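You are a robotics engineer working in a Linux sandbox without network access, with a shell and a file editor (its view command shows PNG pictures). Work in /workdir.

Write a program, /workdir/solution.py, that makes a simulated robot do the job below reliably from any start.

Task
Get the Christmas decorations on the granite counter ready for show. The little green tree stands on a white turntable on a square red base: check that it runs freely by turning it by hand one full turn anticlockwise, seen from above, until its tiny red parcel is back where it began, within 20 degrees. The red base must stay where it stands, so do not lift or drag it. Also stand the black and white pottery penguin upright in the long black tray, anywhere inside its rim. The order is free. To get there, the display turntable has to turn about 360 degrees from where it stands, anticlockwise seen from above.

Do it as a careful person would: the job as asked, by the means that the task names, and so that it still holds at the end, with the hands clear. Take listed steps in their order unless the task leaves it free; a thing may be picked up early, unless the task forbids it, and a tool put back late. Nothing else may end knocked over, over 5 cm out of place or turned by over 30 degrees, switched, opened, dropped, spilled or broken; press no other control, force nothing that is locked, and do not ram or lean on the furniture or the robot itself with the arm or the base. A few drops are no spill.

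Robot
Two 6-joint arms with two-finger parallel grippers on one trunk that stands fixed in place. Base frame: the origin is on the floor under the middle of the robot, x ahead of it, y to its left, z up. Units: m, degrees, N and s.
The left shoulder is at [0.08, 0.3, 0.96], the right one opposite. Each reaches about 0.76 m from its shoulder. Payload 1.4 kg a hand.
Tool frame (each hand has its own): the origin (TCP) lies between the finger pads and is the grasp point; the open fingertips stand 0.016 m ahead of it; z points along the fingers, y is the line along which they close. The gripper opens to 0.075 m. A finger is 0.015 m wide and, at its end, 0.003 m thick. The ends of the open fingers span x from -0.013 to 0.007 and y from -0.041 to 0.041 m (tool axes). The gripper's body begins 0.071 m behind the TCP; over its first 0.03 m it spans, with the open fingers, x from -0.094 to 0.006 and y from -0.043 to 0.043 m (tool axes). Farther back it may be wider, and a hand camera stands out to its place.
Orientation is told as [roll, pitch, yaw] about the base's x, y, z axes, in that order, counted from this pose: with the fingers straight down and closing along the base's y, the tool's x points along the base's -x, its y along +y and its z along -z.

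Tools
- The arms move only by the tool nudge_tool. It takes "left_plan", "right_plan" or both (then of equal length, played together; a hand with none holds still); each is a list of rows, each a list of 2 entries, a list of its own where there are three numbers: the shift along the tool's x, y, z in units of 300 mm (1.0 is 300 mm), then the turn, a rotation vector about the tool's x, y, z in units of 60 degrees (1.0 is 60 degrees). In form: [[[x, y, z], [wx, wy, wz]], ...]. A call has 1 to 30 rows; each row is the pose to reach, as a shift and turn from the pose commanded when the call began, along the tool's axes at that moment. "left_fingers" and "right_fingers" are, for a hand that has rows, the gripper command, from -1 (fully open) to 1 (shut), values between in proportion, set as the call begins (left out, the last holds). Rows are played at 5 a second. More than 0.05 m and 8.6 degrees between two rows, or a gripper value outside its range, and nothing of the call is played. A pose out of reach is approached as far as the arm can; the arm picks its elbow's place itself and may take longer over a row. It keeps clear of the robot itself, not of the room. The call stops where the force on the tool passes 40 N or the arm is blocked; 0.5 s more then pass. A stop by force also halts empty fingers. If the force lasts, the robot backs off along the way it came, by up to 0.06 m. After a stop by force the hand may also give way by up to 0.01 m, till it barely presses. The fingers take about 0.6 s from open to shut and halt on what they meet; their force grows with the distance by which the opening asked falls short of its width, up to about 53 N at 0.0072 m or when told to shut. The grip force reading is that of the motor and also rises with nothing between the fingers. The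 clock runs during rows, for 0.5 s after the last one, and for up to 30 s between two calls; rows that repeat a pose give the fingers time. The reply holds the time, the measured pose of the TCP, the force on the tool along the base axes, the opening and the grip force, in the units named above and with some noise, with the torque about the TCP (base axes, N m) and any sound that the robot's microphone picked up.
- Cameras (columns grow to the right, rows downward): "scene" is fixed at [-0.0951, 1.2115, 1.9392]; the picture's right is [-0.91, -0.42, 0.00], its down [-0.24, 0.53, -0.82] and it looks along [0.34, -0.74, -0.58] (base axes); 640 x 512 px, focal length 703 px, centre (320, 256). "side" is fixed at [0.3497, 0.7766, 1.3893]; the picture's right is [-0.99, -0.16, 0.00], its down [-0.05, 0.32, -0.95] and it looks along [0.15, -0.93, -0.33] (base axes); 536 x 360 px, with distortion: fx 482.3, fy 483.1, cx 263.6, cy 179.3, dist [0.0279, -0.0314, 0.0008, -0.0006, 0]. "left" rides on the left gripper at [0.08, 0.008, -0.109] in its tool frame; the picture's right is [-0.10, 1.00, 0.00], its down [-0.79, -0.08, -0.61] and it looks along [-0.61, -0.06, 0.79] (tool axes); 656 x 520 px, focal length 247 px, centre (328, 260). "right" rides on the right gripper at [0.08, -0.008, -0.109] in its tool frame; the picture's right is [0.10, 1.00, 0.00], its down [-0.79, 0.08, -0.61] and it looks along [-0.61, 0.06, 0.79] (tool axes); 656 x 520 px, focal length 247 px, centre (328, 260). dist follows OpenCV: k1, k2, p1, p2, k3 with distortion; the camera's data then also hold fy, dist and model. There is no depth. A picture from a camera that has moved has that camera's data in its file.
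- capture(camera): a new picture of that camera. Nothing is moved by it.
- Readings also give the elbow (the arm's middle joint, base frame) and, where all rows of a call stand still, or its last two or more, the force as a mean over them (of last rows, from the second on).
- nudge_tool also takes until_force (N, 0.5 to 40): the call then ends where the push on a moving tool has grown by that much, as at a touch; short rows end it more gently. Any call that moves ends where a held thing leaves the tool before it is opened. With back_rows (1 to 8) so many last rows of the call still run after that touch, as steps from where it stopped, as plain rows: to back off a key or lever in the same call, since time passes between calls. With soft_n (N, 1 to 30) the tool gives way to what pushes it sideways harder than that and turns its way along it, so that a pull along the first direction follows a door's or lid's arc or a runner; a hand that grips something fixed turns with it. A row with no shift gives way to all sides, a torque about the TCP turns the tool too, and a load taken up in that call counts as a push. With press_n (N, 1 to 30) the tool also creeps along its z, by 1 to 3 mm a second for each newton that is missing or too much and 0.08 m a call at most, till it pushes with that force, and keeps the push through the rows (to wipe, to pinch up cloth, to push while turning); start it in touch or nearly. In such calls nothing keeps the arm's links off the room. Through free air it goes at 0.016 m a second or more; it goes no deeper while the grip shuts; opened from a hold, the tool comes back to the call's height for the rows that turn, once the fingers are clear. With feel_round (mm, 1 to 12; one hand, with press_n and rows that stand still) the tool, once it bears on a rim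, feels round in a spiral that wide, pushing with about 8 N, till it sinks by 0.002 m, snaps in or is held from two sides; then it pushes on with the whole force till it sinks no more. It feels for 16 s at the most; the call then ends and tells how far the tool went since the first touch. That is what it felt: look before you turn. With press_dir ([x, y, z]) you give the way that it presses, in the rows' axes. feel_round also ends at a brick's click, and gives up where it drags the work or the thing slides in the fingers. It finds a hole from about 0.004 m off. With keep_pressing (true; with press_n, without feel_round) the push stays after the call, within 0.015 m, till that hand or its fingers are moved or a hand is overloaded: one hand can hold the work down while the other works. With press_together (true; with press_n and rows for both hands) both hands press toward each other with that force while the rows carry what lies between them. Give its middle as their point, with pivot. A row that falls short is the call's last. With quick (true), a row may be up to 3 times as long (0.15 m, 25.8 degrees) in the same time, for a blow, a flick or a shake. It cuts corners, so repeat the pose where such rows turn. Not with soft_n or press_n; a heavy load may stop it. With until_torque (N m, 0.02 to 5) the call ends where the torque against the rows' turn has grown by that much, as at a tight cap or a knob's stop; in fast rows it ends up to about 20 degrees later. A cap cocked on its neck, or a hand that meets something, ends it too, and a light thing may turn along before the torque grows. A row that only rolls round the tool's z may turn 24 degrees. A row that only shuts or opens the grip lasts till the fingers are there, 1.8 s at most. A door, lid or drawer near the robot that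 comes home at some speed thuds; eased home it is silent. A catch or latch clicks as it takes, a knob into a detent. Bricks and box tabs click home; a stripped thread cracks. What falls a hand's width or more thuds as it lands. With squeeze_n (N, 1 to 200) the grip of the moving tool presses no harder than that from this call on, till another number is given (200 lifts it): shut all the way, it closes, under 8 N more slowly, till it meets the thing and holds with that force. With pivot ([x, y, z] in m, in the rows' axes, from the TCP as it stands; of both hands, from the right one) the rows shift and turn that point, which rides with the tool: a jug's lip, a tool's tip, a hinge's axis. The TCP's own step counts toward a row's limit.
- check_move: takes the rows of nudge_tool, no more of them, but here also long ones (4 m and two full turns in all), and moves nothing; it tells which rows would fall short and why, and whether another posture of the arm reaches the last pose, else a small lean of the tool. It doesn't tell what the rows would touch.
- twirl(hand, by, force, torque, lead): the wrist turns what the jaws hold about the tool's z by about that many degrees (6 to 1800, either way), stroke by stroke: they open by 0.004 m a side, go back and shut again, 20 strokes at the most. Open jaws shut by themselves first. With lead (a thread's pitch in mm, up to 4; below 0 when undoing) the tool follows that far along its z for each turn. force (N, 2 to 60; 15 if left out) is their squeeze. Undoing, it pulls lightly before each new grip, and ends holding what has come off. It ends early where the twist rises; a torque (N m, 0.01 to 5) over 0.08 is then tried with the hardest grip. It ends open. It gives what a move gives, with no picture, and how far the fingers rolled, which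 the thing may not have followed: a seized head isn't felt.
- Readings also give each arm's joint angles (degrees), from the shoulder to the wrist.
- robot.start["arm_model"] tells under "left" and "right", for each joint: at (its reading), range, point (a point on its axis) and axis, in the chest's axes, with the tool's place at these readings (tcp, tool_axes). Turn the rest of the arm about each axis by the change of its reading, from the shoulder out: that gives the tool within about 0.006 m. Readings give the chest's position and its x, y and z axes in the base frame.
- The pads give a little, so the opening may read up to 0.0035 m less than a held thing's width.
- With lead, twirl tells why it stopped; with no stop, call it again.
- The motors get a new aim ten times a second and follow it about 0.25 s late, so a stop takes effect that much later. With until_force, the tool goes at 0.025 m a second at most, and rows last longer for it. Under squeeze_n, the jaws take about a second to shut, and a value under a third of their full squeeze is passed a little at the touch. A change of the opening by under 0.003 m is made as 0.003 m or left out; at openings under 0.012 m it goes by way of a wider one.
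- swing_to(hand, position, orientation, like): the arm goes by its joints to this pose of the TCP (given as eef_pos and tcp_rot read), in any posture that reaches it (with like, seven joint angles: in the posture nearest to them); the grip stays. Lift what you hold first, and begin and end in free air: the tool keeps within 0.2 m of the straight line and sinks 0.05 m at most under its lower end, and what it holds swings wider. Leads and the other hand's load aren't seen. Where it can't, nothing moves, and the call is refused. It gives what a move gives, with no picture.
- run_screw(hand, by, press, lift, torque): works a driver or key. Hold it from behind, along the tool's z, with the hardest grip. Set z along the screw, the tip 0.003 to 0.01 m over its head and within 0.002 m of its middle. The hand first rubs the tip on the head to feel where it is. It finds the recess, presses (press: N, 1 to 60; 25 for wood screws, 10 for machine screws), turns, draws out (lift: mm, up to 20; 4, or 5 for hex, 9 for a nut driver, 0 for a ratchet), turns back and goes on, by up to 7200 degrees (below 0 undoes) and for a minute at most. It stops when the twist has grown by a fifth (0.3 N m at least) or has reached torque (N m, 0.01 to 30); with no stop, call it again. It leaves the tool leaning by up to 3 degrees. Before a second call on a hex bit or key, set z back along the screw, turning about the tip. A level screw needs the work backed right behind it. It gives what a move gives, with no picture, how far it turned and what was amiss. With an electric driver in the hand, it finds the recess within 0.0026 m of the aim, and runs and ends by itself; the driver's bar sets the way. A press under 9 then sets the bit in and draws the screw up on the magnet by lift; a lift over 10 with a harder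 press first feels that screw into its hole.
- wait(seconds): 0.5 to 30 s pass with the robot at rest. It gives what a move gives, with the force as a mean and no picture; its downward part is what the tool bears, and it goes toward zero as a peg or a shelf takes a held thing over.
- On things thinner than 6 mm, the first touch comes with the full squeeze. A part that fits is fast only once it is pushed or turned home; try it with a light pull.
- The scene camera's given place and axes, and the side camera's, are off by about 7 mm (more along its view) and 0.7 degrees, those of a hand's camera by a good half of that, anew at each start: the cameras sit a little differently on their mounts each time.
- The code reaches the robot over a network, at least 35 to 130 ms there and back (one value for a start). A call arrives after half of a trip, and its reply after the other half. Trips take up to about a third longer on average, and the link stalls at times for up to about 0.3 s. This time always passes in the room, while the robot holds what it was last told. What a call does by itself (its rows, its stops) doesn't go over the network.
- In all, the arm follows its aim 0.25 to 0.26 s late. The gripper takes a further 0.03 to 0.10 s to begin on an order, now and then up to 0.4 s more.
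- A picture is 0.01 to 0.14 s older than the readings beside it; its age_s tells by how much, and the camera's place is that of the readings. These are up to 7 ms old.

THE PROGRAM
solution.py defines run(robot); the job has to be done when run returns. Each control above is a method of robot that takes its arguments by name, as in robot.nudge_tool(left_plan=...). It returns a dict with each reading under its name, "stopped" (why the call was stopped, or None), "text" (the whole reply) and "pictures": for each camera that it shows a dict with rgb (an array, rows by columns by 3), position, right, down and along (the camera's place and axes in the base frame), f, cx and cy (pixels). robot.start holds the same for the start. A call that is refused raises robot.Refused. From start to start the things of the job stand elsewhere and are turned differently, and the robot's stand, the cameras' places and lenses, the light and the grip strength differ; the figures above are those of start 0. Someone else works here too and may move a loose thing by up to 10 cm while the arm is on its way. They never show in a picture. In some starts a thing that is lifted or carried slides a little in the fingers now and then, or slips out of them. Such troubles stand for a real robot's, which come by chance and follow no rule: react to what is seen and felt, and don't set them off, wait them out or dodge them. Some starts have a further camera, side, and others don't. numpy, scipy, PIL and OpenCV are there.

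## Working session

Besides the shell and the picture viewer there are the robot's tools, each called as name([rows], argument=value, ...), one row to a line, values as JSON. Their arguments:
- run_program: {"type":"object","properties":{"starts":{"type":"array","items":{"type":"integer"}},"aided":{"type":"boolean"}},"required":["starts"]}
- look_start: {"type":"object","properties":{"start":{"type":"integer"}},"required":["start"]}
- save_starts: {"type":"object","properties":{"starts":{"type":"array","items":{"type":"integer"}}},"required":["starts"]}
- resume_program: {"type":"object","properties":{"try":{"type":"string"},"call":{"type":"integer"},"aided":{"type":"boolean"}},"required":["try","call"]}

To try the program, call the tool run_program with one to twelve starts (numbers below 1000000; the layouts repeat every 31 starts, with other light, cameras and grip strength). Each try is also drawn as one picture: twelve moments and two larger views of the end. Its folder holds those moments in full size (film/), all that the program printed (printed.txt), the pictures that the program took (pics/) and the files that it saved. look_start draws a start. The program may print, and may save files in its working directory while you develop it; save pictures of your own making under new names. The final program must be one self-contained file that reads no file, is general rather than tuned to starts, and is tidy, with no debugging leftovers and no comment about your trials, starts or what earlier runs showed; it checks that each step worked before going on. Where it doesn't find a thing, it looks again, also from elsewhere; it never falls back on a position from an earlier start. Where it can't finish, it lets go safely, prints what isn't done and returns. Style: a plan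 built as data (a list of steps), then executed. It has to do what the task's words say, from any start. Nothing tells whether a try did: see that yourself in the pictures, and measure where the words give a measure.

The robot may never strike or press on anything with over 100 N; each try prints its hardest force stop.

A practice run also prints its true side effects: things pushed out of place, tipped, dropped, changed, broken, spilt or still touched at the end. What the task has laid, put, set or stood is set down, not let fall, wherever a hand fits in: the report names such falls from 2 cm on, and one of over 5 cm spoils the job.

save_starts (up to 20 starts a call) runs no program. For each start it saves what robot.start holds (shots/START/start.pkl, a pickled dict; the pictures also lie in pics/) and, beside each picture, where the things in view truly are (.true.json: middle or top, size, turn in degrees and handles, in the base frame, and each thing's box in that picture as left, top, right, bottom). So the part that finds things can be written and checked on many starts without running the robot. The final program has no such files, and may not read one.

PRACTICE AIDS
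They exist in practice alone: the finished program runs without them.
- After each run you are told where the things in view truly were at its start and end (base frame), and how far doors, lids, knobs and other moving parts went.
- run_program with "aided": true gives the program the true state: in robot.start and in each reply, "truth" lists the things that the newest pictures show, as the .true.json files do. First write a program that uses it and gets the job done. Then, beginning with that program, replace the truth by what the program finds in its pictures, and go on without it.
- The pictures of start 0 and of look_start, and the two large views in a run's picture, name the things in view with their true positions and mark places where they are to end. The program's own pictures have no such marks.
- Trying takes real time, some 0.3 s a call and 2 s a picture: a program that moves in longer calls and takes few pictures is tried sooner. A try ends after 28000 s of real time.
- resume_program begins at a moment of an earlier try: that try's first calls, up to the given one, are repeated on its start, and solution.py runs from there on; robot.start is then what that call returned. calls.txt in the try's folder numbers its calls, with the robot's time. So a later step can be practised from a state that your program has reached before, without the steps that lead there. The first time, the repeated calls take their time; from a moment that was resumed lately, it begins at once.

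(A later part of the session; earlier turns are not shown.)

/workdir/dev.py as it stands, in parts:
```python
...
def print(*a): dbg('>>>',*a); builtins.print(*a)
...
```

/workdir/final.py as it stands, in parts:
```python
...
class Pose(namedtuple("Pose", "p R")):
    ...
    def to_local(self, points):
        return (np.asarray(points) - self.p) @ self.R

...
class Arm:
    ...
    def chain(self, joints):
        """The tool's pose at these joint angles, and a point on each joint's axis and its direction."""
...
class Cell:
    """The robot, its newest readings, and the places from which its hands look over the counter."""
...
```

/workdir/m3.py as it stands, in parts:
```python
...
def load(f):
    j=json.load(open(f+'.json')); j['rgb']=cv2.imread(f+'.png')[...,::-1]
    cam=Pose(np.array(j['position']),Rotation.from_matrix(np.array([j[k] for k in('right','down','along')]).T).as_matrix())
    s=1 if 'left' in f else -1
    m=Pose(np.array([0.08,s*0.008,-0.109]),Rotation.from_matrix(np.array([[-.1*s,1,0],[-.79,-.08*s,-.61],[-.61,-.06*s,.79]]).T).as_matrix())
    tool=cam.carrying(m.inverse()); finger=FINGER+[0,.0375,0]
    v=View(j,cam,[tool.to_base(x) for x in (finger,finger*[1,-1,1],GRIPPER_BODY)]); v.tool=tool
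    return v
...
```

run_program(starts=[325,326,327,328,329,330,331,332,333,334,335,336])

```text
start 325: the program ran to its end; ended at 217 s after 85 calls; force stops 0; side effects: none; picture: runs/118_start325/film.png
truly, at the start (base frame, m): display turntable middle [0.55, 0.321, 1.014], turned to 0.0 degrees (shut 0.0, open 360.0); pottery penguin middle [0.678, -0.039, 0.994], turned -47.0 degrees; black tray top [0.55, 0.007, 0.938], turned -90.0 degrees; left stocking holder middle [0.245, -0.54, 0.893], turned -90.0 degrees; turning tree display middle [0.55, 0.322, 0.959], turned -90.0 degrees; turning display switch middle [0.545, 0.385, 0.958], slid to 0.0 (shut 0.0, open 0.01); long black tray middle [0.55, 0.007, 0.945], turned -90.0 degrees; left christmas stocking middle [0.212, -0.538, 0.558], its own corners [[0.249, -0.442, 0.457], [0.196, -0.58, 0.342], [0.167, -0.652, 0.735], [0.212, -0.538, 0.821]], 20% lying open; tall cookie tin middle [0.6, 0.567, 1.048], turned -90.0 degrees; near cupboard left door middle [0.493, 0.398, 0.509], turned to 0.0 degrees (shut 0.0, open 88.0)
truly, at the end (base frame, m): display turntable middle [0.549, 0.319, 1.014], turned to 358.7 degrees (shut 0.0, open 360.0); pottery penguin middle [0.557, -0.049, 0.998], turned -47.0 degrees; black tray top [0.55, 0.007, 0.938], turned -90.0 degrees; turning tree display middle [0.549, 0.319, 0.959], turned -89.0 degrees; turning display switch middle [0.543, 0.382, 0.958], slid to 0.0 (shut 0.0, open 0.01); long black tray middle [0.55, 0.007, 0.945], turned -90.0 degrees; left stocking holder middle [0.245, -0.54, 0.893], turned -90.0 degrees; tall cookie tin middle [0.6, 0.567, 1.048], turned -90.0 degrees; cookie tin lid middle [0.6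, 0.567, 1.155], turned -90.0 degrees
truly, parts that move: display turntable turns from 0 (shut) to 360 (open) degrees: 0 at the start, -1.4 to 358.7 on the way, 358.7 at the end; turning display switch slides from 0 (shut) to 10 (open) mm: 0 at the start, 0 to 0 on the way, 0 at the end; near cupboard left door turns from 0 (shut) to 88 (open) degrees: 0 at the start, 0 to 0 on the way, 0 at the end
The turntable has turned by 359 degrees, and its base has shifted by 4 mm.
The penguin stands in the tray, 7 mm from its middle line.

start 326: the program ran to its end; ended at 290 s after 104 calls; force stops 0; side effects: none; picture: runs/118_start326/film.png
truly, at the start (base frame, m): display turntable middle [0.55, 0.271, 1.014], turned to 0.0 degrees (shut 0.0, open 360.0); pottery penguin middle [0.668, 0.09, 0.994], turned -9.0 degrees; black tray top [0.55, -0.043, 0.938], turned -90.0 degrees; left stocking holder middle [0.245, -0.54, 0.893], turned -90.0 degrees; turning display switch middle [0.545, 0.335, 0.958], slid to 0.0 (shut 0.0, open 0.01); turning tree display middle [0.55, 0.272, 0.959], turned -90.0 degrees; stocking loop middle [0.21, -0.541, 0.844], turned -91.0 degrees; long black tray middle [0.55, -0.043, 0.945], turned -90.0 degrees; tall cookie tin middle [0.6, 0.517, 1.048], turned -90.0 degrees; left christmas stocking middle [0.212, -0.538, 0.558], its own corners [[0.249, -0.442, 0.457], [0.196, -0.58, 0.342], [0.167, -0.652, 0.735], [0.212, -0.538, 0.821]], 20% lying open; near cupboard left door middle [0.493, 0.398, 0.509], turned to 0.0 degrees (shut 0.0, open 88.0)
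truly, at the end (base frame, m): display turntable middle [0.55, 0.271, 1.014], turned to 361.7 degrees (shut 0.0, open 360.0); pottery penguin middle [0.557, 0.049, 0.998], turned -17.0 degrees; black tray top [0.55, -0.043, 0.938], turned -90.0 degrees; turning tree display middle [0.55, 0.272, 0.959], turned -90.0 degrees; turning display switch middle [0.545, 0.335, 0.958], slid to 0.0 (shut 0.0, open 0.01); long black tray middle [0.55, -0.043, 0.945], turned -90.0 degrees; left stocking holder middle [0.245, -0.54, 0.893], turned -90.0 degrees; stocking loop middle [0.21, -0.541, 0.844], turned -91.0 degrees; tall cookie tin middle [0.6, 0.517, 1.048], turned -90.0 degrees; cookie tin lid middle [0.6, 0.517, 1.155], turned -90.0 degrees
truly, parts that move: display turntable turns from 0 (shut) to 360 (open) degrees: 0 at the start, 0 to 361.7 on the way, 361.7 at the end; turning display switch slides from 0 (shut) to 10 (open) mm: 0 at the start, 0 to 0 on the way, 0 at the end; near cupboard left door turns from 0 (shut) to 88 (open) degrees: 0 at the start, 0 to 0 on the way, 0 at the end
The turntable has turned by 361 degrees, and its base has shifted by 2 mm.
Approach: the penguin is no longer where it stood.
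The penguin stands in the tray, 6 mm from its middle line.

start 327: the program ran to its end; ended at 197 s after 80 calls; force stops 0; side effects: none; picture: runs/118_start327/film.png
truly, at the start (base frame, m): display turntable middle [0.55, 0.177, 1.014], turned to 0.0 degrees (shut 0.0, open 360.0); pottery penguin middle [0.648, -0.118, 0.994], turned -120.0 degrees; black tray top [0.55, -0.137, 0.938], turned -90.0 degrees; left stocking holder middle [0.245, -0.54, 0.893], turned -90.0 degrees; turning display switch middle [0.545, 0.241, 0.958], slid to 0.0 (shut 0.0, open 0.01); turning tree display middle [0.55, 0.178, 0.959], turned -90.0 degrees; long black tray middle [0.55, -0.137, 0.945], turned -90.0 degrees; tall cookie tin middle [0.6, 0.423, 1.048], turned -90.0 degrees; left christmas stocking middle [0.212, -0.538, 0.558], its own corners [[0.249, -0.442, 0.457], [0.196, -0.58, 0.342], [0.167, -0.652, 0.735], [0.212, -0.538, 0.821]], 20% lying open; cookie tin lid middle [0.6, 0.423, 1.155], turned -90.0 degrees; near cupboard left door middle [0.493, 0.398, 0.509], turned to 0.0 degrees (shut 0.0, open 88.0)
truly, at the end (base frame, m): display turntable middle [0.55, 0.177, 1.014], turned to 362.4 degrees (shut 0.0, open 360.0); pottery penguin middle [0.549, -0.128, 0.998], turned -120.0 degrees; turning display switch middle [0.545, 0.241, 0.958], slid to 0.0 (shut 0.0, open 0.01); long black tray middle [0.55, -0.137, 0.945], turned -90.0 degrees; turning tree display middle [0.55, 0.178, 0.959], turned -90.0 degrees; tall cookie tin middle [0.6, 0.423, 1.048], turned -90.0 degrees; left stocking holder middle [0.245, -0.54, 0.893], turned -90.0 degrees; cookie tin lid middle [0.6, 0.423, 1.155], turned -90.0 degrees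; stocking loop middle [0.21, -0.541, 0.844], turned -91.0 degrees
truly, parts that move: display turntable turns from 0 (shut) to 360 (open) degrees: 0 at the start, 0 to 362.4 on the way, 362.4 at the end; turning display switch slides from 0 (shut) to 10 (open) mm: 0 at the start, 0 to 0 on the way, 0 at the end; near cupboard left door turns from 0 (shut) to 88 (open) degrees: 0 at the start, 0 to 0 on the way, 0 at the end
The turntable has turned by 362 degrees, and its base has shifted by 3 mm.
The penguin stands in the tray, 2 mm from its middle line.

start 328: the program ran to its end; ended at 261 s after 94 calls; force stops 0; side effects: none; picture: runs/118_start328/film.png
truly, at the start (base frame, m): display turntable middle [0.55, 0.276, 1.014], turned to 0.0 degrees (shut 0.0, open 360.0); pottery penguin middle [0.68, -0.033, 0.994], turned 149.0 degrees; black tray top [0.55, -0.038, 0.938], turned -90.0 degrees; turning display switch middle [0.545, 0.34, 0.958], slid to 0.0 (shut 0.0, open 0.01); turning tree display middle [0.55, 0.277, 0.959], turned -90.0 degrees; long black tray middle [0.55, -0.038, 0.945], turned -90.0 degrees; left christmas stocking middle [0.212, -0.538, 0.558], its own corners [[0.249, -0.442, 0.457], [0.196, -0.58, 0.342], [0.167, -0.652, 0.735], [0.212, -0.538, 0.821]], 20% lying open; tall cookie tin middle [0.6, 0.522, 1.048], turned -90.0 degrees; near cupboard left door middle [0.493, 0.398, 0.509], turned to 0.0 degrees (shut 0.0, open 88.0)
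truly, at the end (base frame, m): display turntable middle [0.551, 0.277, 1.014], turned to 361.3 degrees (shut 0.0, open 360.0); pottery penguin middle [0.555, -0.042, 0.998], turned 151.0 degrees; black tray top [0.55, -0.038, 0.938], turned -90.0 degrees; turning tree display middle [0.551, 0.277, 0.959], turned -90.0 degrees; turning display switch middle [0.545, 0.34, 0.958], slid to 0.0 (shut 0.0, open 0.01); long black tray middle [0.55, -0.038, 0.945], turned -90.0 degrees; tall cookie tin middle [0.6, 0.522, 1.048], turned -90.0 degrees; cookie tin lid middle [0.6, 0.522, 1.155], turned -90.0 degrees
truly, parts that move: display turntable turns from 0 (shut) to 360 (open) degrees: 0 at the start, 0 to 361.3 on the way, 361.3 at the end; turning display switch slides from 0 (shut) to 10 (open) mm: 0 at the start, 0 to 0 on the way, 0 at the end; near cupboard left door turns from 0 (shut) to 88 (open) degrees: 0 at the start, 0 to 0 on the way, 0 at the end
The turntable has turned by 361 degrees, and its base has shifted by 2 mm.
Approach: the penguin is no longer where it stood.
The penguin stands in the tray, 1 mm from its middle line.

start 329: the program ran to its end; ended at 353 s after 115 calls; force stops 0; side effects: none; picture: runs/118_start329/film.png
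truly, at the start (base frame, m): display turntable middle [0.55, 0.214, 1.014], turned to 0.0 degrees (shut 0.0, open 360.0); pottery penguin middle [0.677, -0.034, 0.994], turned -122.0 degrees; black tray top [0.55, -0.1, 0.938], turned -90.0 degrees; turning display switch middle [0.545, 0.278, 0.958], slid to 0.0 (shut 0.0, open 0.01); turning tree display middle [0.55, 0.215, 0.959], turned -90.0 degrees; long black tray middle [0.55, -0.1, 0.945], turned -90.0 degrees; tall cookie tin middle [0.6, 0.46, 1.048], turned -90.0 degrees; near cupboard left door middle [0.493, 0.348, 0.509], turned to 0.0 degrees (shut 0.0, open 88.0); left christmas stocking middle [0.212, -0.588, 0.558], its own corners [[0.249, -0.492, 0.457], [0.196, -0.63, 0.342], [0.167, -0.702, 0.735], [0.212, -0.588, 0.821]], 20% lying open; cookie tin lid middle [0.6, 0.46, 1.155], turned -90.0 degrees; near cupboard right door middle [0.493, -0.17, 0.509], turned to 0.0 degrees (shut 0.0, open 88.0)
truly, at the end (base frame, m): display turntable middle [0.552, 0.216, 1.014], turned to 362.5 degrees (shut 0.0, open 360.0); pottery penguin middle [0.554, -0.098, 0.998], turned -118.0 degrees; black tray top [0.55, -0.1, 0.938], turned -90.0 degrees; turning display switch middle [0.546, 0.279, 0.958], slid to 0.0 (shut 0.0, open 0.01); turning tree display middle [0.551, 0.217, 0.959], turned -90.0 degrees; long black tray middle [0.55, -0.1, 0.945], turned -90.0 degrees; tall cookie tin middle [0.6, 0.46, 1.048], turned -90.0 degrees; cookie tin lid middle [0.6, 0.46, 1.155], turned -90.0 degrees
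truly, parts that move: display turntable turns from 0 (shut) to 360 (open) degrees: 0 at the start, 0 to 362.5 on the way, 362.5 at the end; turning display switch slides from 0 (shut) to 10 (open) mm: 0 at the start, 0 to 0 on the way, 0 at the end; near cupboard left door turns from 0 (shut) to 88 (open) degrees: 0 at the start, 0 to 0 on the way, 0 at the end; near cupboard right door turns from 0 (shut) to 88 (open) degrees: 0 at the start, 0 to 0 on the way, 0 at the end
The turntable has turned by 362 degrees, and its base has shifted by 1 mm.
Approach: the penguin is no longer where it stood.
Lift: the right arm fell short (stopped in row 8 (right hand): the held thing left the tool; the commanded pose is now the measured one).
Check landing: the penguin doesn't stand well inside the rim.
The penguin stands in the tray, 5 mm from its middle line.

start 330: the program ran to its end; ended at 188 s after 77 calls; force stops 0; side effects: none; picture: runs/118_start330/film.png
truly, at the start (base frame, m): display turntable middle [0.55, 0.104, 1.014], turned to 0.0 degrees (shut 0.0, open 360.0); pottery penguin middle [0.689, -0.13, 0.994], turned 46.0 degrees; black tray top [0.55, -0.21, 0.938], turned -90.0 degrees; long black tray middle [0.55, -0.21, 0.945], turned -90.0 degrees; turning display switch middle [0.545, 0.168, 0.958], slid to 0.0 (shut 0.0, open 0.01); turning tree display middle [0.55, 0.105, 0.959], turned -90.0 degrees; tall cookie tin middle [0.6, 0.35, 1.048], turned -90.0 degrees; stocking loop middle [0.21, -0.691, 0.844], turned -91.0 degrees; cookie tin lid middle [0.6, 0.35, 1.155], turned -90.0 degrees; near cupboard right door middle [0.493, -0.27, 0.509], turned to 0.0 degrees (shut 0.0, open 88.0); near cupboard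 left door middle [0.493, 0.248, 0.509], turned to 0.0 degrees (shut 0.0, open 88.0)
truly, at the end (base frame, m): display turntable middle [0.552, 0.105, 1.014], turned to 362.6 degrees (shut 0.0, open 360.0); pottery penguin middle [0.555, -0.155, 0.998], turned 48.0 degrees; black tray top [0.55, -0.21, 0.938], turned -90.0 degrees; long black tray middle [0.55, -0.21, 0.945], turned -90.0 degrees; turning display switch middle [0.547, 0.169, 0.958], slid to 0.0 (shut 0.0, open 0.01); turning tree display middle [0.552, 0.106, 0.959], turned -90.0 degrees; tall cookie tin middle [0.6, 0.35, 1.048], turned -90.0 degrees; cookie tin lid middle [0.6, 0.35, 1.155], turned -90.0 degrees
truly, parts that move: display turntable turns from 0 (shut) to 360 (open) degrees: 0 at the start, 0 to 362.6 on the way, 362.6 at the end; turning display switch slides from 0 (shut) to 10 (open) mm: 0 at the start, 0 to 0 on the way, 0 at the end; near cupboard right door turns from 0 (shut) to 88 (open) degrees: 0 at the start, 0 to 0 on the way, 0 at the end; near cupboard left door turns from 0 (shut) to 88 (open) degrees: 0 at the start, 0 to 0 on the way, 0 at the end
The turntable has turned by 361 degrees, and its base has shifted by 1 mm.
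The penguin stands in the tray, 1 mm from its middle line.

start 331: the program ran to its end; ended at 439 s after 141 calls; force stops 0; side effects: none; picture: runs/118_start331/film.png
truly, at the start (base frame, m): display turntable middle [0.6, 0.153, 1.014], turned to 0.0 degrees (shut 0.0, open 360.0); pottery penguin middle [0.729, -0.127, 0.994], turned 21.0 degrees; black tray top [0.6, -0.161, 0.938], turned -90.0 degrees; turning display switch middle [0.595, 0.217, 0.958], slid to 0.0 (shut 0.0, open 0.01); long black tray middle [0.6, -0.161, 0.945], turned -90.0 degrees; turning tree display middle [0.6, 0.154, 0.959], turned -90.0 degrees; tall cookie tin middle [0.65, 0.399, 1.048], turned -90.0 degrees; cookie tin lid middle [0.65, 0.399, 1.155], turned -90.0 degrees; near cupboard left door middle [0.543, 0.298, 0.509], turned to 0.0 degrees (shut 0.0, open 88.0); near cupboard right door middle [0.543, -0.22, 0.509], turned to 0.0 degrees (shut 0.0, open 88.0)
truly, at the end (base frame, m): display turntable middle [0.601, 0.153, 1.014], turned to 359.9 degrees (shut 0.0, open 360.0); pottery penguin middle [0.606, -0.158, 0.998], turned 7.0 degrees; black tray top [0.6, -0.161, 0.938], turned -90.0 degrees; turning display switch middle [0.595, 0.216, 0.958], slid to 0.0 (shut 0.0, open 0.01); long black tray middle [0.6, -0.161, 0.945], turned -90.0 degrees; turning tree display middle [0.601, 0.153, 0.959], turned -90.0 degrees; tall cookie tin middle [0.65, 0.399, 1.048], turned -90.0 degrees; cookie tin lid middle [0.65, 0.399, 1.155], turned -90.0 degrees
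truly, parts that move: display turntable turns from 0 (shut) to 360 (open) degrees: 0 at the start, 0 to 359.9 on the way, 359.9 at the end; turning display switch slides from 0 (shut) to 10 (open) mm: 0 at the start, 0 to 0 on the way, 0 at the end; near cupboard left door turns from 0 (shut) to 88 (open) degrees: 0 at the start, 0 to 0 on the way, 0 at the end; near cupboard right door turns from 0 (shut) to 88 (open) degrees: 0 at the start, 0 to 0 on the way, 0 at the end
The turntable has turned by 360 degrees, and its base has shifted by 3 mm.
Approach: the penguin is no longer where it stood.
Carry: the right arm fell short (stopped in row 10 (right hand): the held thing left the tool; the commanded pose is now the measured one).
Check landing: the penguin doesn't stand well inside the rim.
Lift: the right arm fell short (stopped in row 12 (right hand): the held thing left the tool; the commanded pose is now the measured one).
Check landing: the penguin doesn't stand well inside the rim.
The penguin stands in the tray, 5 mm from its middle line.

start 332: the program ran to its end; ended at 202 s after 80 calls; force stops 0; side effects: none; picture: runs/118_start332/film.png
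truly, at the start (base frame, m): display turntable middle [0.55, 0.257, 1.014], turned to 0.0 degrees (shut 0.0, open 360.0); pottery penguin middle [0.668, -0.05, 0.994], turned -100.0 degrees; black tray top [0.55, -0.057, 0.938], turned -90.0 degrees; left stocking holder middle [0.245, -0.54, 0.893], turned -90.0 degrees; turning display switch middle [0.545, 0.321, 0.958], slid to 0.0 (shut 0.0, open 0.01); turning tree display middle [0.55, 0.258, 0.959], turned -90.0 degrees; stocking loop middle [0.21, -0.541, 0.844], turned -91.0 degrees; long black tray middle [0.55, -0.057, 0.945], turned -90.0 degrees; tall cookie tin middle [0.6, 0.503, 1.048], turned -90.0 degrees; left christmas stocking middle [0.212, -0.538, 0.558], its own corners [[0.249, -0.442, 0.457], [0.196, -0.58, 0.342], [0.167, -0.652, 0.735], [0.212, -0.538, 0.821]], 20% lying open; near cupboard left door middle [0.493, 0.398, 0.509], turned to 0.0 degrees (shut 0.0, open 88.0); cookie tin lid middle [0.6, 0.503, 1.155], turned -90.0 degrees
truly, at the end (base frame, m): display turntable middle [0.551, 0.257, 1.014], turned to 364.2 degrees (shut 0.0, open 360.0); pottery penguin middle [0.555, -0.083, 0.998], turned -101.0 degrees; black tray top [0.55, -0.057, 0.938], turned -90.0 degrees; turning display switch middle [0.545, 0.321, 0.958], slid to 0.0 (shut 0.0, open 0.01); turning tree display middle [0.55, 0.258, 0.959], turned -90.0 degrees; long black tray middle [0.55, -0.057, 0.945], turned -90.0 degrees; left stocking holder middle [0.245, -0.54, 0.893], turned -90.0 degrees; tall cookie tin middle [0.6, 0.503, 1.048], turned -90.0 degrees; stocking loop middle [0.21, -0.541, 0.844], turned -91.0 degrees; cookie tin lid middle [0.6, 0.503, 1.155], turned -90.0 degrees
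truly, parts that move: display turntable turns from 0 (shut) to 360 (open) degrees: 0 at the start, 0 to 364.2 on the way, 364.2 at the end; turning display switch slides from 0 (shut) to 10 (open) mm: 0 at the start, 0 to 0 on the way, 0 at the end; near cupboard left door turns from 0 (shut) to 88 (open) degrees: 0 at the start, 0 to 0 on the way, 0 at the end
The turntable has turned by 364 degrees, and its base has shifted by 2 mm.
The penguin stands in the tray, 8 mm from its middle line.

start 333: the program ran to its end; ended at 199 s after 77 calls; force stops 0; side effects: none; picture: runs/118_start333/film.png
truly, at the start (base frame, m): display turntable middle [0.55, 0.122, 1.014], turned to 0.0 degrees (shut 0.0, open 360.0); pottery penguin middle [0.688, -0.072, 0.994], turned 92.0 degrees; black tray top [0.55, -0.192, 0.938], turned -90.0 degrees; long black tray middle [0.55, -0.192, 0.945], turned -90.0 degrees; turning display switch middle [0.545, 0.186, 0.958], slid to 0.0 (shut 0.0, open 0.01); turning tree display middle [0.55, 0.123, 0.959], turned -90.0 degrees; tall cookie tin middle [0.6, 0.368, 1.048], turned -90.0 degrees; left stocking holder middle [0.245, -0.69, 0.893], turned -90.0 degrees; stocking loop middle [0.21, -0.691, 0.844], turned -91.0 degrees; cookie tin lid middle [0.6, 0.368, 1.155], turned -90.0 degrees; near cupboard right door middle [0.493, -0.27, 0.509], turned to 0.0 degrees (shut 0.0, open 88.0); near cupboard left door middle [0.493, 0.248, 0.509], turned to 0.0 degrees (shut 0.0, open 88.0)
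truly, at the end (base frame, m): display turntable middle [0.55, 0.122, 1.014], turned to 360.5 degrees (shut 0.0, open 360.0); pottery penguin middle [0.554, -0.118, 0.998], turned 92.0 degrees; long black tray middle [0.55, -0.192, 0.945], turned -90.0 degrees; turning display switch middle [0.545, 0.186, 0.958], slid to 0.0 (shut 0.0, open 0.01); turning tree display middle [0.55, 0.123, 0.959], turned -90.0 degrees; tall cookie tin middle [0.6, 0.368, 1.048], turned -90.0 degrees; cookie tin lid middle [0.6, 0.368, 1.155], turned -90.0 degrees
truly, parts that move: display turntable turns from 0 (shut) to 360 (open) degrees: 0 at the start, 0 to 360.5 on the way, 360.5 at the end; turning display switch slides from 0 (shut) to 10 (open) mm: 0 at the start, 0 to 0 on the way, 0 at the end; near cupboard right door turns from 0 (shut) to 88 (open) degrees: 0 at the start, 0 to 0 on the way, 0 at the end; near cupboard left door turns from 0 (shut) to 88 (open) degrees: 0 at the start, 0 to 0 on the way, 0 at the end
The turntable has turned by 360 degrees, and its base has shifted by 2 mm.
The penguin stands in the tray, 2 mm from its middle line.

start 334: the program ran to its end; ended at 197 s after 78 calls; force stops 0; side effects: none; picture: runs/118_start334/film.png
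truly, at the start (base frame, m): display turntable middle [0.58, 0.179, 1.014], turned to -0.0 degrees (shut 0.0, open 360.0); pottery penguin middle [0.708, -0.114, 0.994], turned -166.0 degrees; black tray top [0.58, -0.135, 0.938], turned -90.0 degrees; turning display switch middle [0.575, 0.243, 0.958], slid to -0.0 (shut 0.0, open 0.01); long black tray middle [0.58, -0.135, 0.945], turned -90.0 degrees; turning tree display middle [0.58, 0.18, 0.959], turned -90.0 degrees; left stocking holder middle [0.295, -0.49, 0.893], turned -90.0 degrees; stocking loop middle [0.26, -0.491, 0.844], turned -91.0 degrees; tall cookie tin middle [0.63, 0.425, 1.048], turned -90.0 degrees; cookie tin lid middle [0.63, 0.425, 1.155], turned -90.0 degrees; left christmas stocking middle [0.262, -0.488, 0.558], its own corners [[0.299, -0.392, 0.457], [0.246, -0.53, 0.342], [0.217, -0.602, 0.735], [0.262, -0.488, 0.821]], 20% lying open; near cupboard left door middle [0.543, 0.448, 0.509], turned to 0.0 degrees (shut 0.0, open 88.0); near cupboard right door middle [0.543, -0.07, 0.509], turned to 0.0 degrees (shut 0.0, open 88.0)
truly, at the end (base frame, m): display turntable middle [0.58, 0.179, 1.014], turned to 359.7 degrees (shut 0.0, open 360.0); pottery penguin middle [0.583, -0.151, 0.998], turned -167.0 degrees; black tray top [0.58, -0.135, 0.938], turned -90.0 degrees; turning display switch middle [0.574, 0.243, 0.958], slid to 0.0 (shut 0.0, open 0.01); long black tray middle [0.58, -0.135, 0.945], turned -90.0 degrees; turning tree display middle [0.579, 0.18, 0.959], turned -90.0 degrees; left stocking holder middle [0.295, -0.49, 0.893], turned -90.0 degrees; stocking loop middle [0.26, -0.491, 0.844], turned -91.0 degrees; tall cookie tin middle [0.63, 0.425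, 1.048], turned -90.0 degrees; cookie tin lid middle [0.63, 0.425, 1.155], turned -90.0 degrees
truly, parts that move: display turntable turns from 0 (shut) to 360 (open) degrees: -0 at the start, -0.4 to 359.7 on the way, 359.7 at the end; turning display switch slides from 0 (shut) to 10 (open) mm: -0 at the start, -0 to -0 on the way, 0 at the end; near cupboard left door turns from 0 (shut) to 88 (open) degrees: 0 at the start, 0 to 0 on the way, 0 at the end; near cupboard right door turns from 0 (shut) to 88 (open) degrees: 0 at the start, 0 to 0 on the way, 0 at the end
The turntable has turned by 359 degrees, and its base has shifted by 3 mm.
The penguin stands in the tray, 1 mm from its middle line.

start 335: the program ran to its end; ended at 273 s after 93 calls; force stops 0; side effects: none; picture: runs/118_start335/film.png
truly, at the start (base frame, m): display turntable middle [0.6, 0.156, 1.014], turned to 0.0 degrees (shut 0.0, open 360.0); pottery penguin middle [0.739, -0.152, 0.994], turned 169.0 degrees; black tray top [0.6, -0.158, 0.938], turned -90.0 degrees; turning display switch middle [0.595, 0.22, 0.958], slid to 0.0 (shut 0.0, open 0.01); long black tray middle [0.6, -0.158, 0.945], turned -90.0 degrees; turning tree display middle [0.6, 0.157, 0.959], turned -90.0 degrees; tall cookie tin middle [0.65, 0.402, 1.048], turned -90.0 degrees; left stocking holder middle [0.295, -0.64, 0.893], turned -90.0 degrees; cookie tin lid middle [0.65, 0.402, 1.155], turned -90.0 degrees; near cupboard left door middle [0.543, 0.298, 0.509], turned to 0.0 degrees (shut 0.0, open 88.0); near cupboard right door middle [0.543, -0.22, 0.509], turned to 0.0 degrees (shut 0.0, open 88.0)
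truly, at the end (base frame, m): display turntable middle [0.599, 0.157, 1.014], turned to 361.3 degrees (shut 0.0, open 360.0); pottery penguin middle [0.602, -0.137, 0.998], turned 175.0 degrees; black tray top [0.6, -0.158, 0.938], turned -90.0 degrees; turning display switch middle [0.594, 0.221, 0.958], slid to 0.0 (shut 0.0, open 0.01); long black tray middle [0.6, -0.158, 0.945], turned -90.0 degrees; turning tree display middle [0.598, 0.158, 0.959], turned -91.0 degrees; tall cookie tin middle [0.65, 0.402, 1.048], turned -90.0 degrees; cookie tin lid middle [0.65, 0.402, 1.155], turned -90.0 degrees; left stocking holder middle [0.295, -0.64, 0.893], turned -90.0 degrees
truly, parts that move: display turntable turns from 0 (shut) to 360 (open) degrees: 0 at the start, 0 to 361.3 on the way, 361.3 at the end; turning display switch slides from 0 (shut) to 10 (open) mm: 0 at the start, 0 to 0 on the way, 0 at the end; near cupboard left door turns from 0 (shut) to 88 (open) degrees: 0 at the start, 0 to 0 on the way, 0 at the end; near cupboard right door turns from 0 (shut) to 88 (open) degrees: 0 at the start, 0 to 0 on the way, 0 at the end
The turntable has turned by 361 degrees, and its base has shifted by 2 mm.
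Approach: the penguin is no longer where it stood.
The penguin stands in the tray, 0 mm from its middle line.

start 336: the program ran to its end; ended at 821 s after 202 calls; force stops 0; side effects: none; picture: runs/118_start336/film.png
truly, at the start (base frame, m): display turntable middle [0.6, 0.331, 1.014], turned to 0.0 degrees (shut 0.0, open 360.0); pottery penguin middle [0.738, -0.011, 0.994], turned -157.0 degrees; black tray top [0.59, 0.008, 0.938], turned -89.0 degrees; turning tree display middle [0.6, 0.332, 0.959], turned -90.0 degrees; turning display switch middle [0.595, 0.395, 0.958], slid to 0.0 (shut 0.0, open 0.01); left stocking holder middle [0.295, -0.49, 0.893], turned -90.0 degrees; long black tray middle [0.59, 0.008, 0.945], turned -89.0 degrees; tall cookie tin middle [0.65, 0.577, 1.048], turned -90.0 degrees; left christmas stocking middle [0.262, -0.488, 0.558], its own corners [[0.299, -0.392, 0.457], [0.246, -0.53, 0.342], [0.217, -0.602, 0.735], [0.262, -0.488, 0.821]], 20% lying open; near cupboard left door middle [0.543, 0.448, 0.509], turned to 0.0 degrees (shut 0.0, open 88.0); near cupboard right door middle [0.543, -0.07, 0.509], turned to 0.0 degrees (shut 0.0, open 88.0)
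truly, at the end (base frame, m): display turntable middle [0.601, 0.331, 1.014], turned to 359.6 degrees (shut 0.0, open 360.0); pottery penguin middle [0.803, 0.038, 0.994], turned -146.0 degrees; black tray top [0.59, 0.008, 0.938], turned -89.0 degrees; left stocking holder middle [0.295, -0.49, 0.893], turned -90.0 degrees; turning tree display middle [0.6, 0.332, 0.959], turned -90.0 degrees; turning display switch middle [0.595, 0.395, 0.958], slid to 0.0 (shut 0.0, open 0.01); stocking loop middle [0.26, -0.491, 0.844], turned -91.0 degrees; long black tray middle [0.59, 0.008, 0.945], turned -89.0 degrees
truly, parts that move: display turntable turns from 0 (shut) to 360 (open) degrees: 0 at the start, -0.7 to 359.6 on the way, 359.6 at the end; turning display switch slides from 0 (shut) to 10 (open) mm: 0 at the start, 0 to 0 on the way, 0 at the end; near cupboard left door turns from 0 (shut) to 88 (open) degrees: 0 at the start, 0 to 0 on the way, 0 at the end; near cupboard right door turns from 0 (shut) to 88 (open) degrees: 0 at the start, 0 to 0 on the way, 0 at the end
The turntable has turned by 359 degrees, and its base has shifted by 2 mm.
Approach: the penguin is no longer where it stood.
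Approach: the penguin is out of the left arm's reach.
Approach: the penguin is out of the left arm's reach.
Approach: the penguin is out of the left arm's reach.
Approach: the penguin is out of the left arm's reach.
Approach: the penguin is out of the left arm's reach.
Approach: the penguin is out of the left arm's reach.
Approach: the penguin is out of the left arm's reach.
Approach: the penguin is out of the left arm's reach.
Approach: the penguin is out of the left arm's reach.
Not done: stand the penguin in the tray.
```

```bash
cd /workdir; md5sum solution.py final.py; diff -r src src_v18 && echo same; ls runs | tail -3; cat runs/118_start336/printed.txt | tail -4
```

```text
cb8d90d12750b8377cc5c8148696a7ee  solution.py
cb8d90d12750b8377cc5c8148696a7ee  final.py
same
118_start334
118_start335
118_start336
Approach: the penguin is out of the left arm's reach.
Approach: the penguin is out of the left arm's reach.
Approach: the penguin is out of the left arm's reach.
Not done: stand the penguin in the tray.
```

View /workdir/runs/118_start336/film.png

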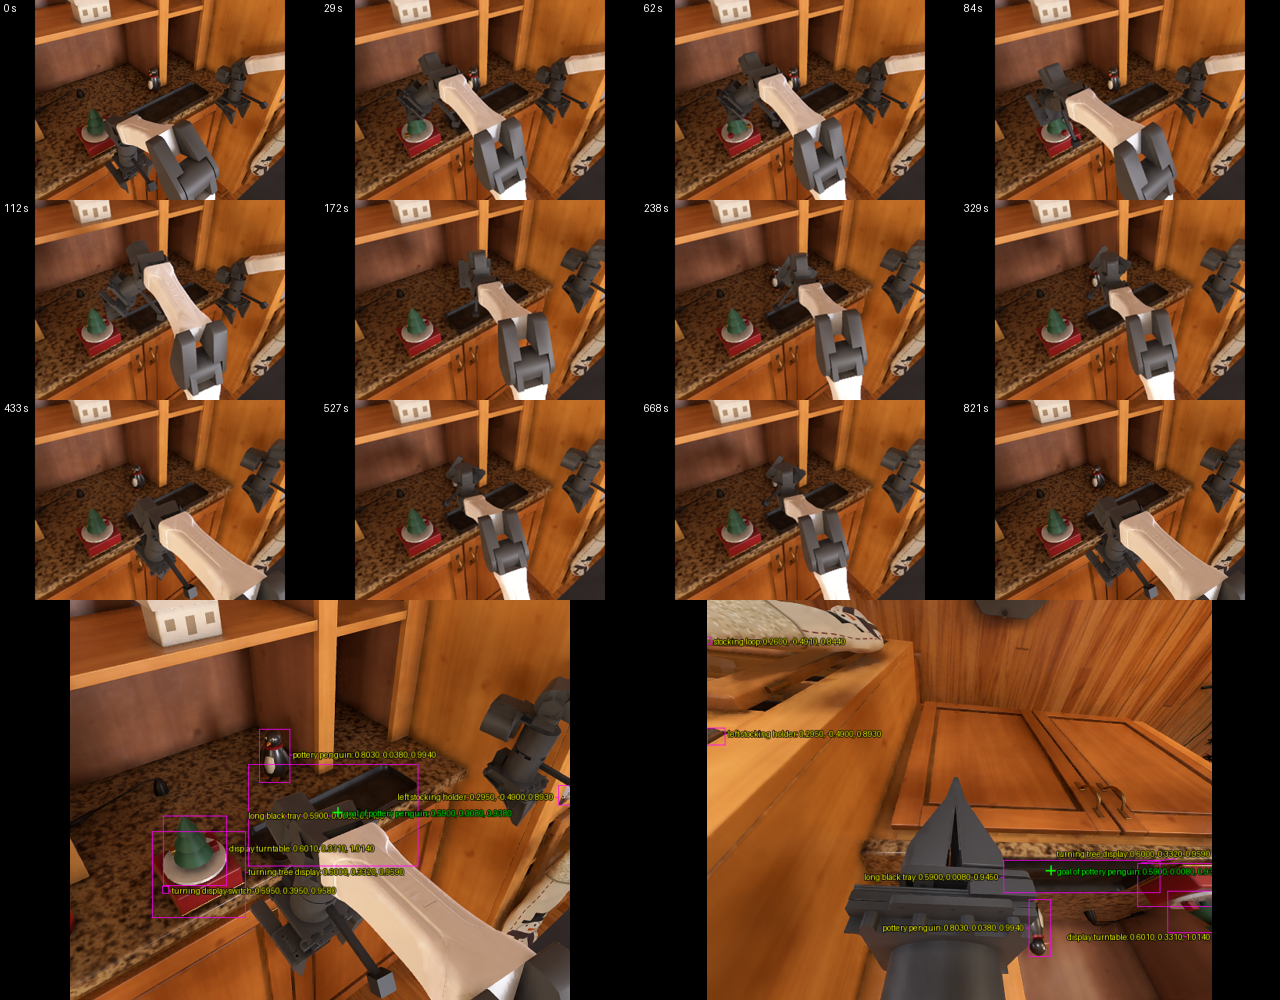

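View /workdir/runs/118_start331/film.png

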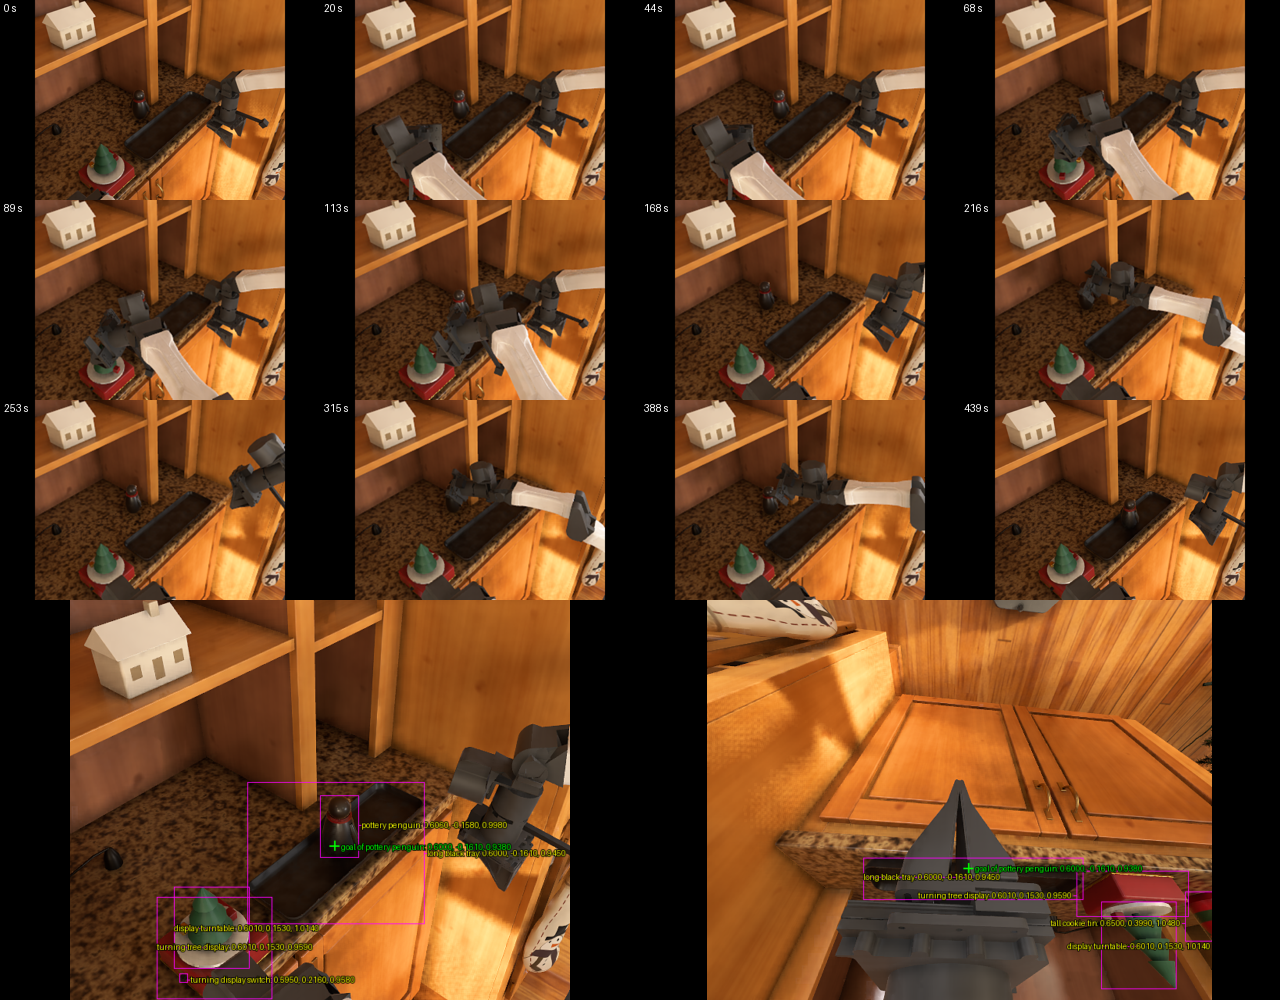

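```bash
cd /workdir; cat > reach_check.py <<'E'
import pickle, glob, numpy as np
from scipy.optimize import minimize
import final as F
np.set_printoptions(precision=3,suppress=True,linewidth=170)
s=pickle.load(open(sorted(glob.glob('shots/*/start.pkl'))[0],'rb'))
class R: start=s
cell=F.Cell(R)
print('limits',cell.left.limits)
rng=np.random.default_rng(0)
for name,arm,head in (('336',cell.left,[.803,.038,1.035]),('305',cell.left,[.804,.046,1.035]),('324r',cell.right,[.775,-.004,1.035]),('324l',cell.left,[.775,-.004,1.035])):
    head=np.array(head)
    for el in (30,20,10,None):
        b=[list(x) for x in arm.limits.T]
        if el is not None: b[2][0]=el
        best=None
        for k in range(6):
            j0=np.clip(np.array([0,60,40,0,60,0])+rng.normal(0,25,6),*np.array(b).T)
            r=minimize(lambda j:1e4*np.sum((arm.chain(j)[0].p-head)**2),j0,bounds=b,method='L-BFGS-B',options=dict(ftol=1e-13,gtol=1e-9))
            if best is None or r.fun<best.fun: best=r
        T=arm.chain(best.x)[0]
        print(name,'elbow>=',el,'TCP short by %.0f mm'%(1000*np.linalg.norm(T.p-head)),'joints',best.x.round(0),'dip %.0f'%np.degrees(np.arcsin(-T.R[2,2])),'head in tool',(1000*T.to_local(head)).round(),'dist %.3f'%np.linalg.norm(head-arm.pivots[0]))
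E
python reach_check.py; python - <<'E'
import re,glob
for d in sorted(glob.glob('/workdir/runs/118_*')):
    t=open(d+'/printed.txt').read()
    print(d[-3:],'slips',t.count('left the tool'),'moved',t.count('no longer where'),'notdone',t.count('Not done'))
E
```

```text
limits [[-148.  -88.    2.  -88.    2. -118.]
 [ 173.  118.  175.   88.  178.  118.]]
336 elbow>= 30 TCP short by 14 mm joints [ 19.  76.  30. -22. 105.  90.] dip -5 head in tool [ 4.  0. 14.] dist 0.796
336 elbow>= 20 TCP short by 10 mm joints [ 19.  81.  20. -17. 105.  90.] dip -5 head in tool [ 3.  0. 10.] dist 0.796
336 elbow>= 10 TCP short by 9 mm joints [ 19.  84.  14. -14. 105.  90.] dip -5 head in tool [2. 0. 9.] dist 0.796
336 elbow>= None TCP short by 9 mm joints [ 19.  84.  14. -14. 105.  90.] dip -5 head in tool [2. 0. 9.] dist 0.796
305 elbow>= 30 TCP short by 13 mm joints [ 19.  76.  30. -22. 105.  90.] dip -5 head in tool [ 3.  0. 12.] dist 0.795
305 elbow>= 20 TCP short by 8 mm joints [ 19.  81.  20. -17. 105.  90.] dip -5 head in tool [2. 0. 8.] dist 0.795
305 elbow>= 10 TCP short by 7 mm joints [ 19.  84.  14. -14. 105.  90.] dip -5 head in tool [2. 0. 7.] dist 0.795
305 elbow>= None TCP short by 7 mm joints [ 19.  84.  14. -14.  75. -90.] dip -5 head in tool [2. 0. 7.] dist 0.795
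324r elbow>= 30 TCP short by 0 mm joints [ 22.  76.  30. -22.  75. -90.] dip -5 head in tool [0. 0. 0.] dist 0.782
324r elbow>= 20 TCP short by 0 mm joints [ 21.  78.  20. -17.  92.  24.] dip -9 head in tool [-0. -0.  0.] dist 0.782
324r elbow>= 10 TCP short by 0 mm joints [ 21.  82.  12. -15.  79. -14.] dip -10 head in tool [0. 0. 0.] dist 0.782
324r elbow>= None TCP short by 0 mm joints [ 22.  86.  18. -36.  85. -18.] dip -23 head in tool [ 0. -0.  0.] dist 0.782
324l elbow>= 30 TCP short by 3 mm joints [ 23.  76.  30. -22. 105.  90.] dip -5 head in tool [1. 0. 3.] dist 0.785
324l elbow>= 20 TCP short by 0 mm joints [ 23.  81.  20. -24.  80. -42.] dip -13 head in tool [ 0. -0.  0.] dist 0.785
324l elbow>= 10 TCP short by 0 mm joints [ 23.  87.  13. -26.  98.  44.] dip -17 head in tool [-0.  0. -0.] dist 0.785
324l elbow>= None TCP short by 0 mm joints [ 23.  85.  14. -26.  87. -14.] dip -17 head in tool [-0.  0.  0.] dist 0.785
325 slips 0 moved 0 notdone 0
326 slips 0 moved 1 notdone 0
327 slips 0 moved 0 notdone 0
328 slips 0 moved 1 notdone 0
329 slips 1 moved 1 notdone 0
330 slips 0 moved 0 notdone 0
331 slips 2 moved 1 notdone 0
332 slips 0 moved 0 notdone 0
333 slips 0 moved 0 notdone 0
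334 slips 0 moved 0 notdone 0
335 slips 0 moved 1 notdone 0
336 slips 0 moved 1 notdone 1
```

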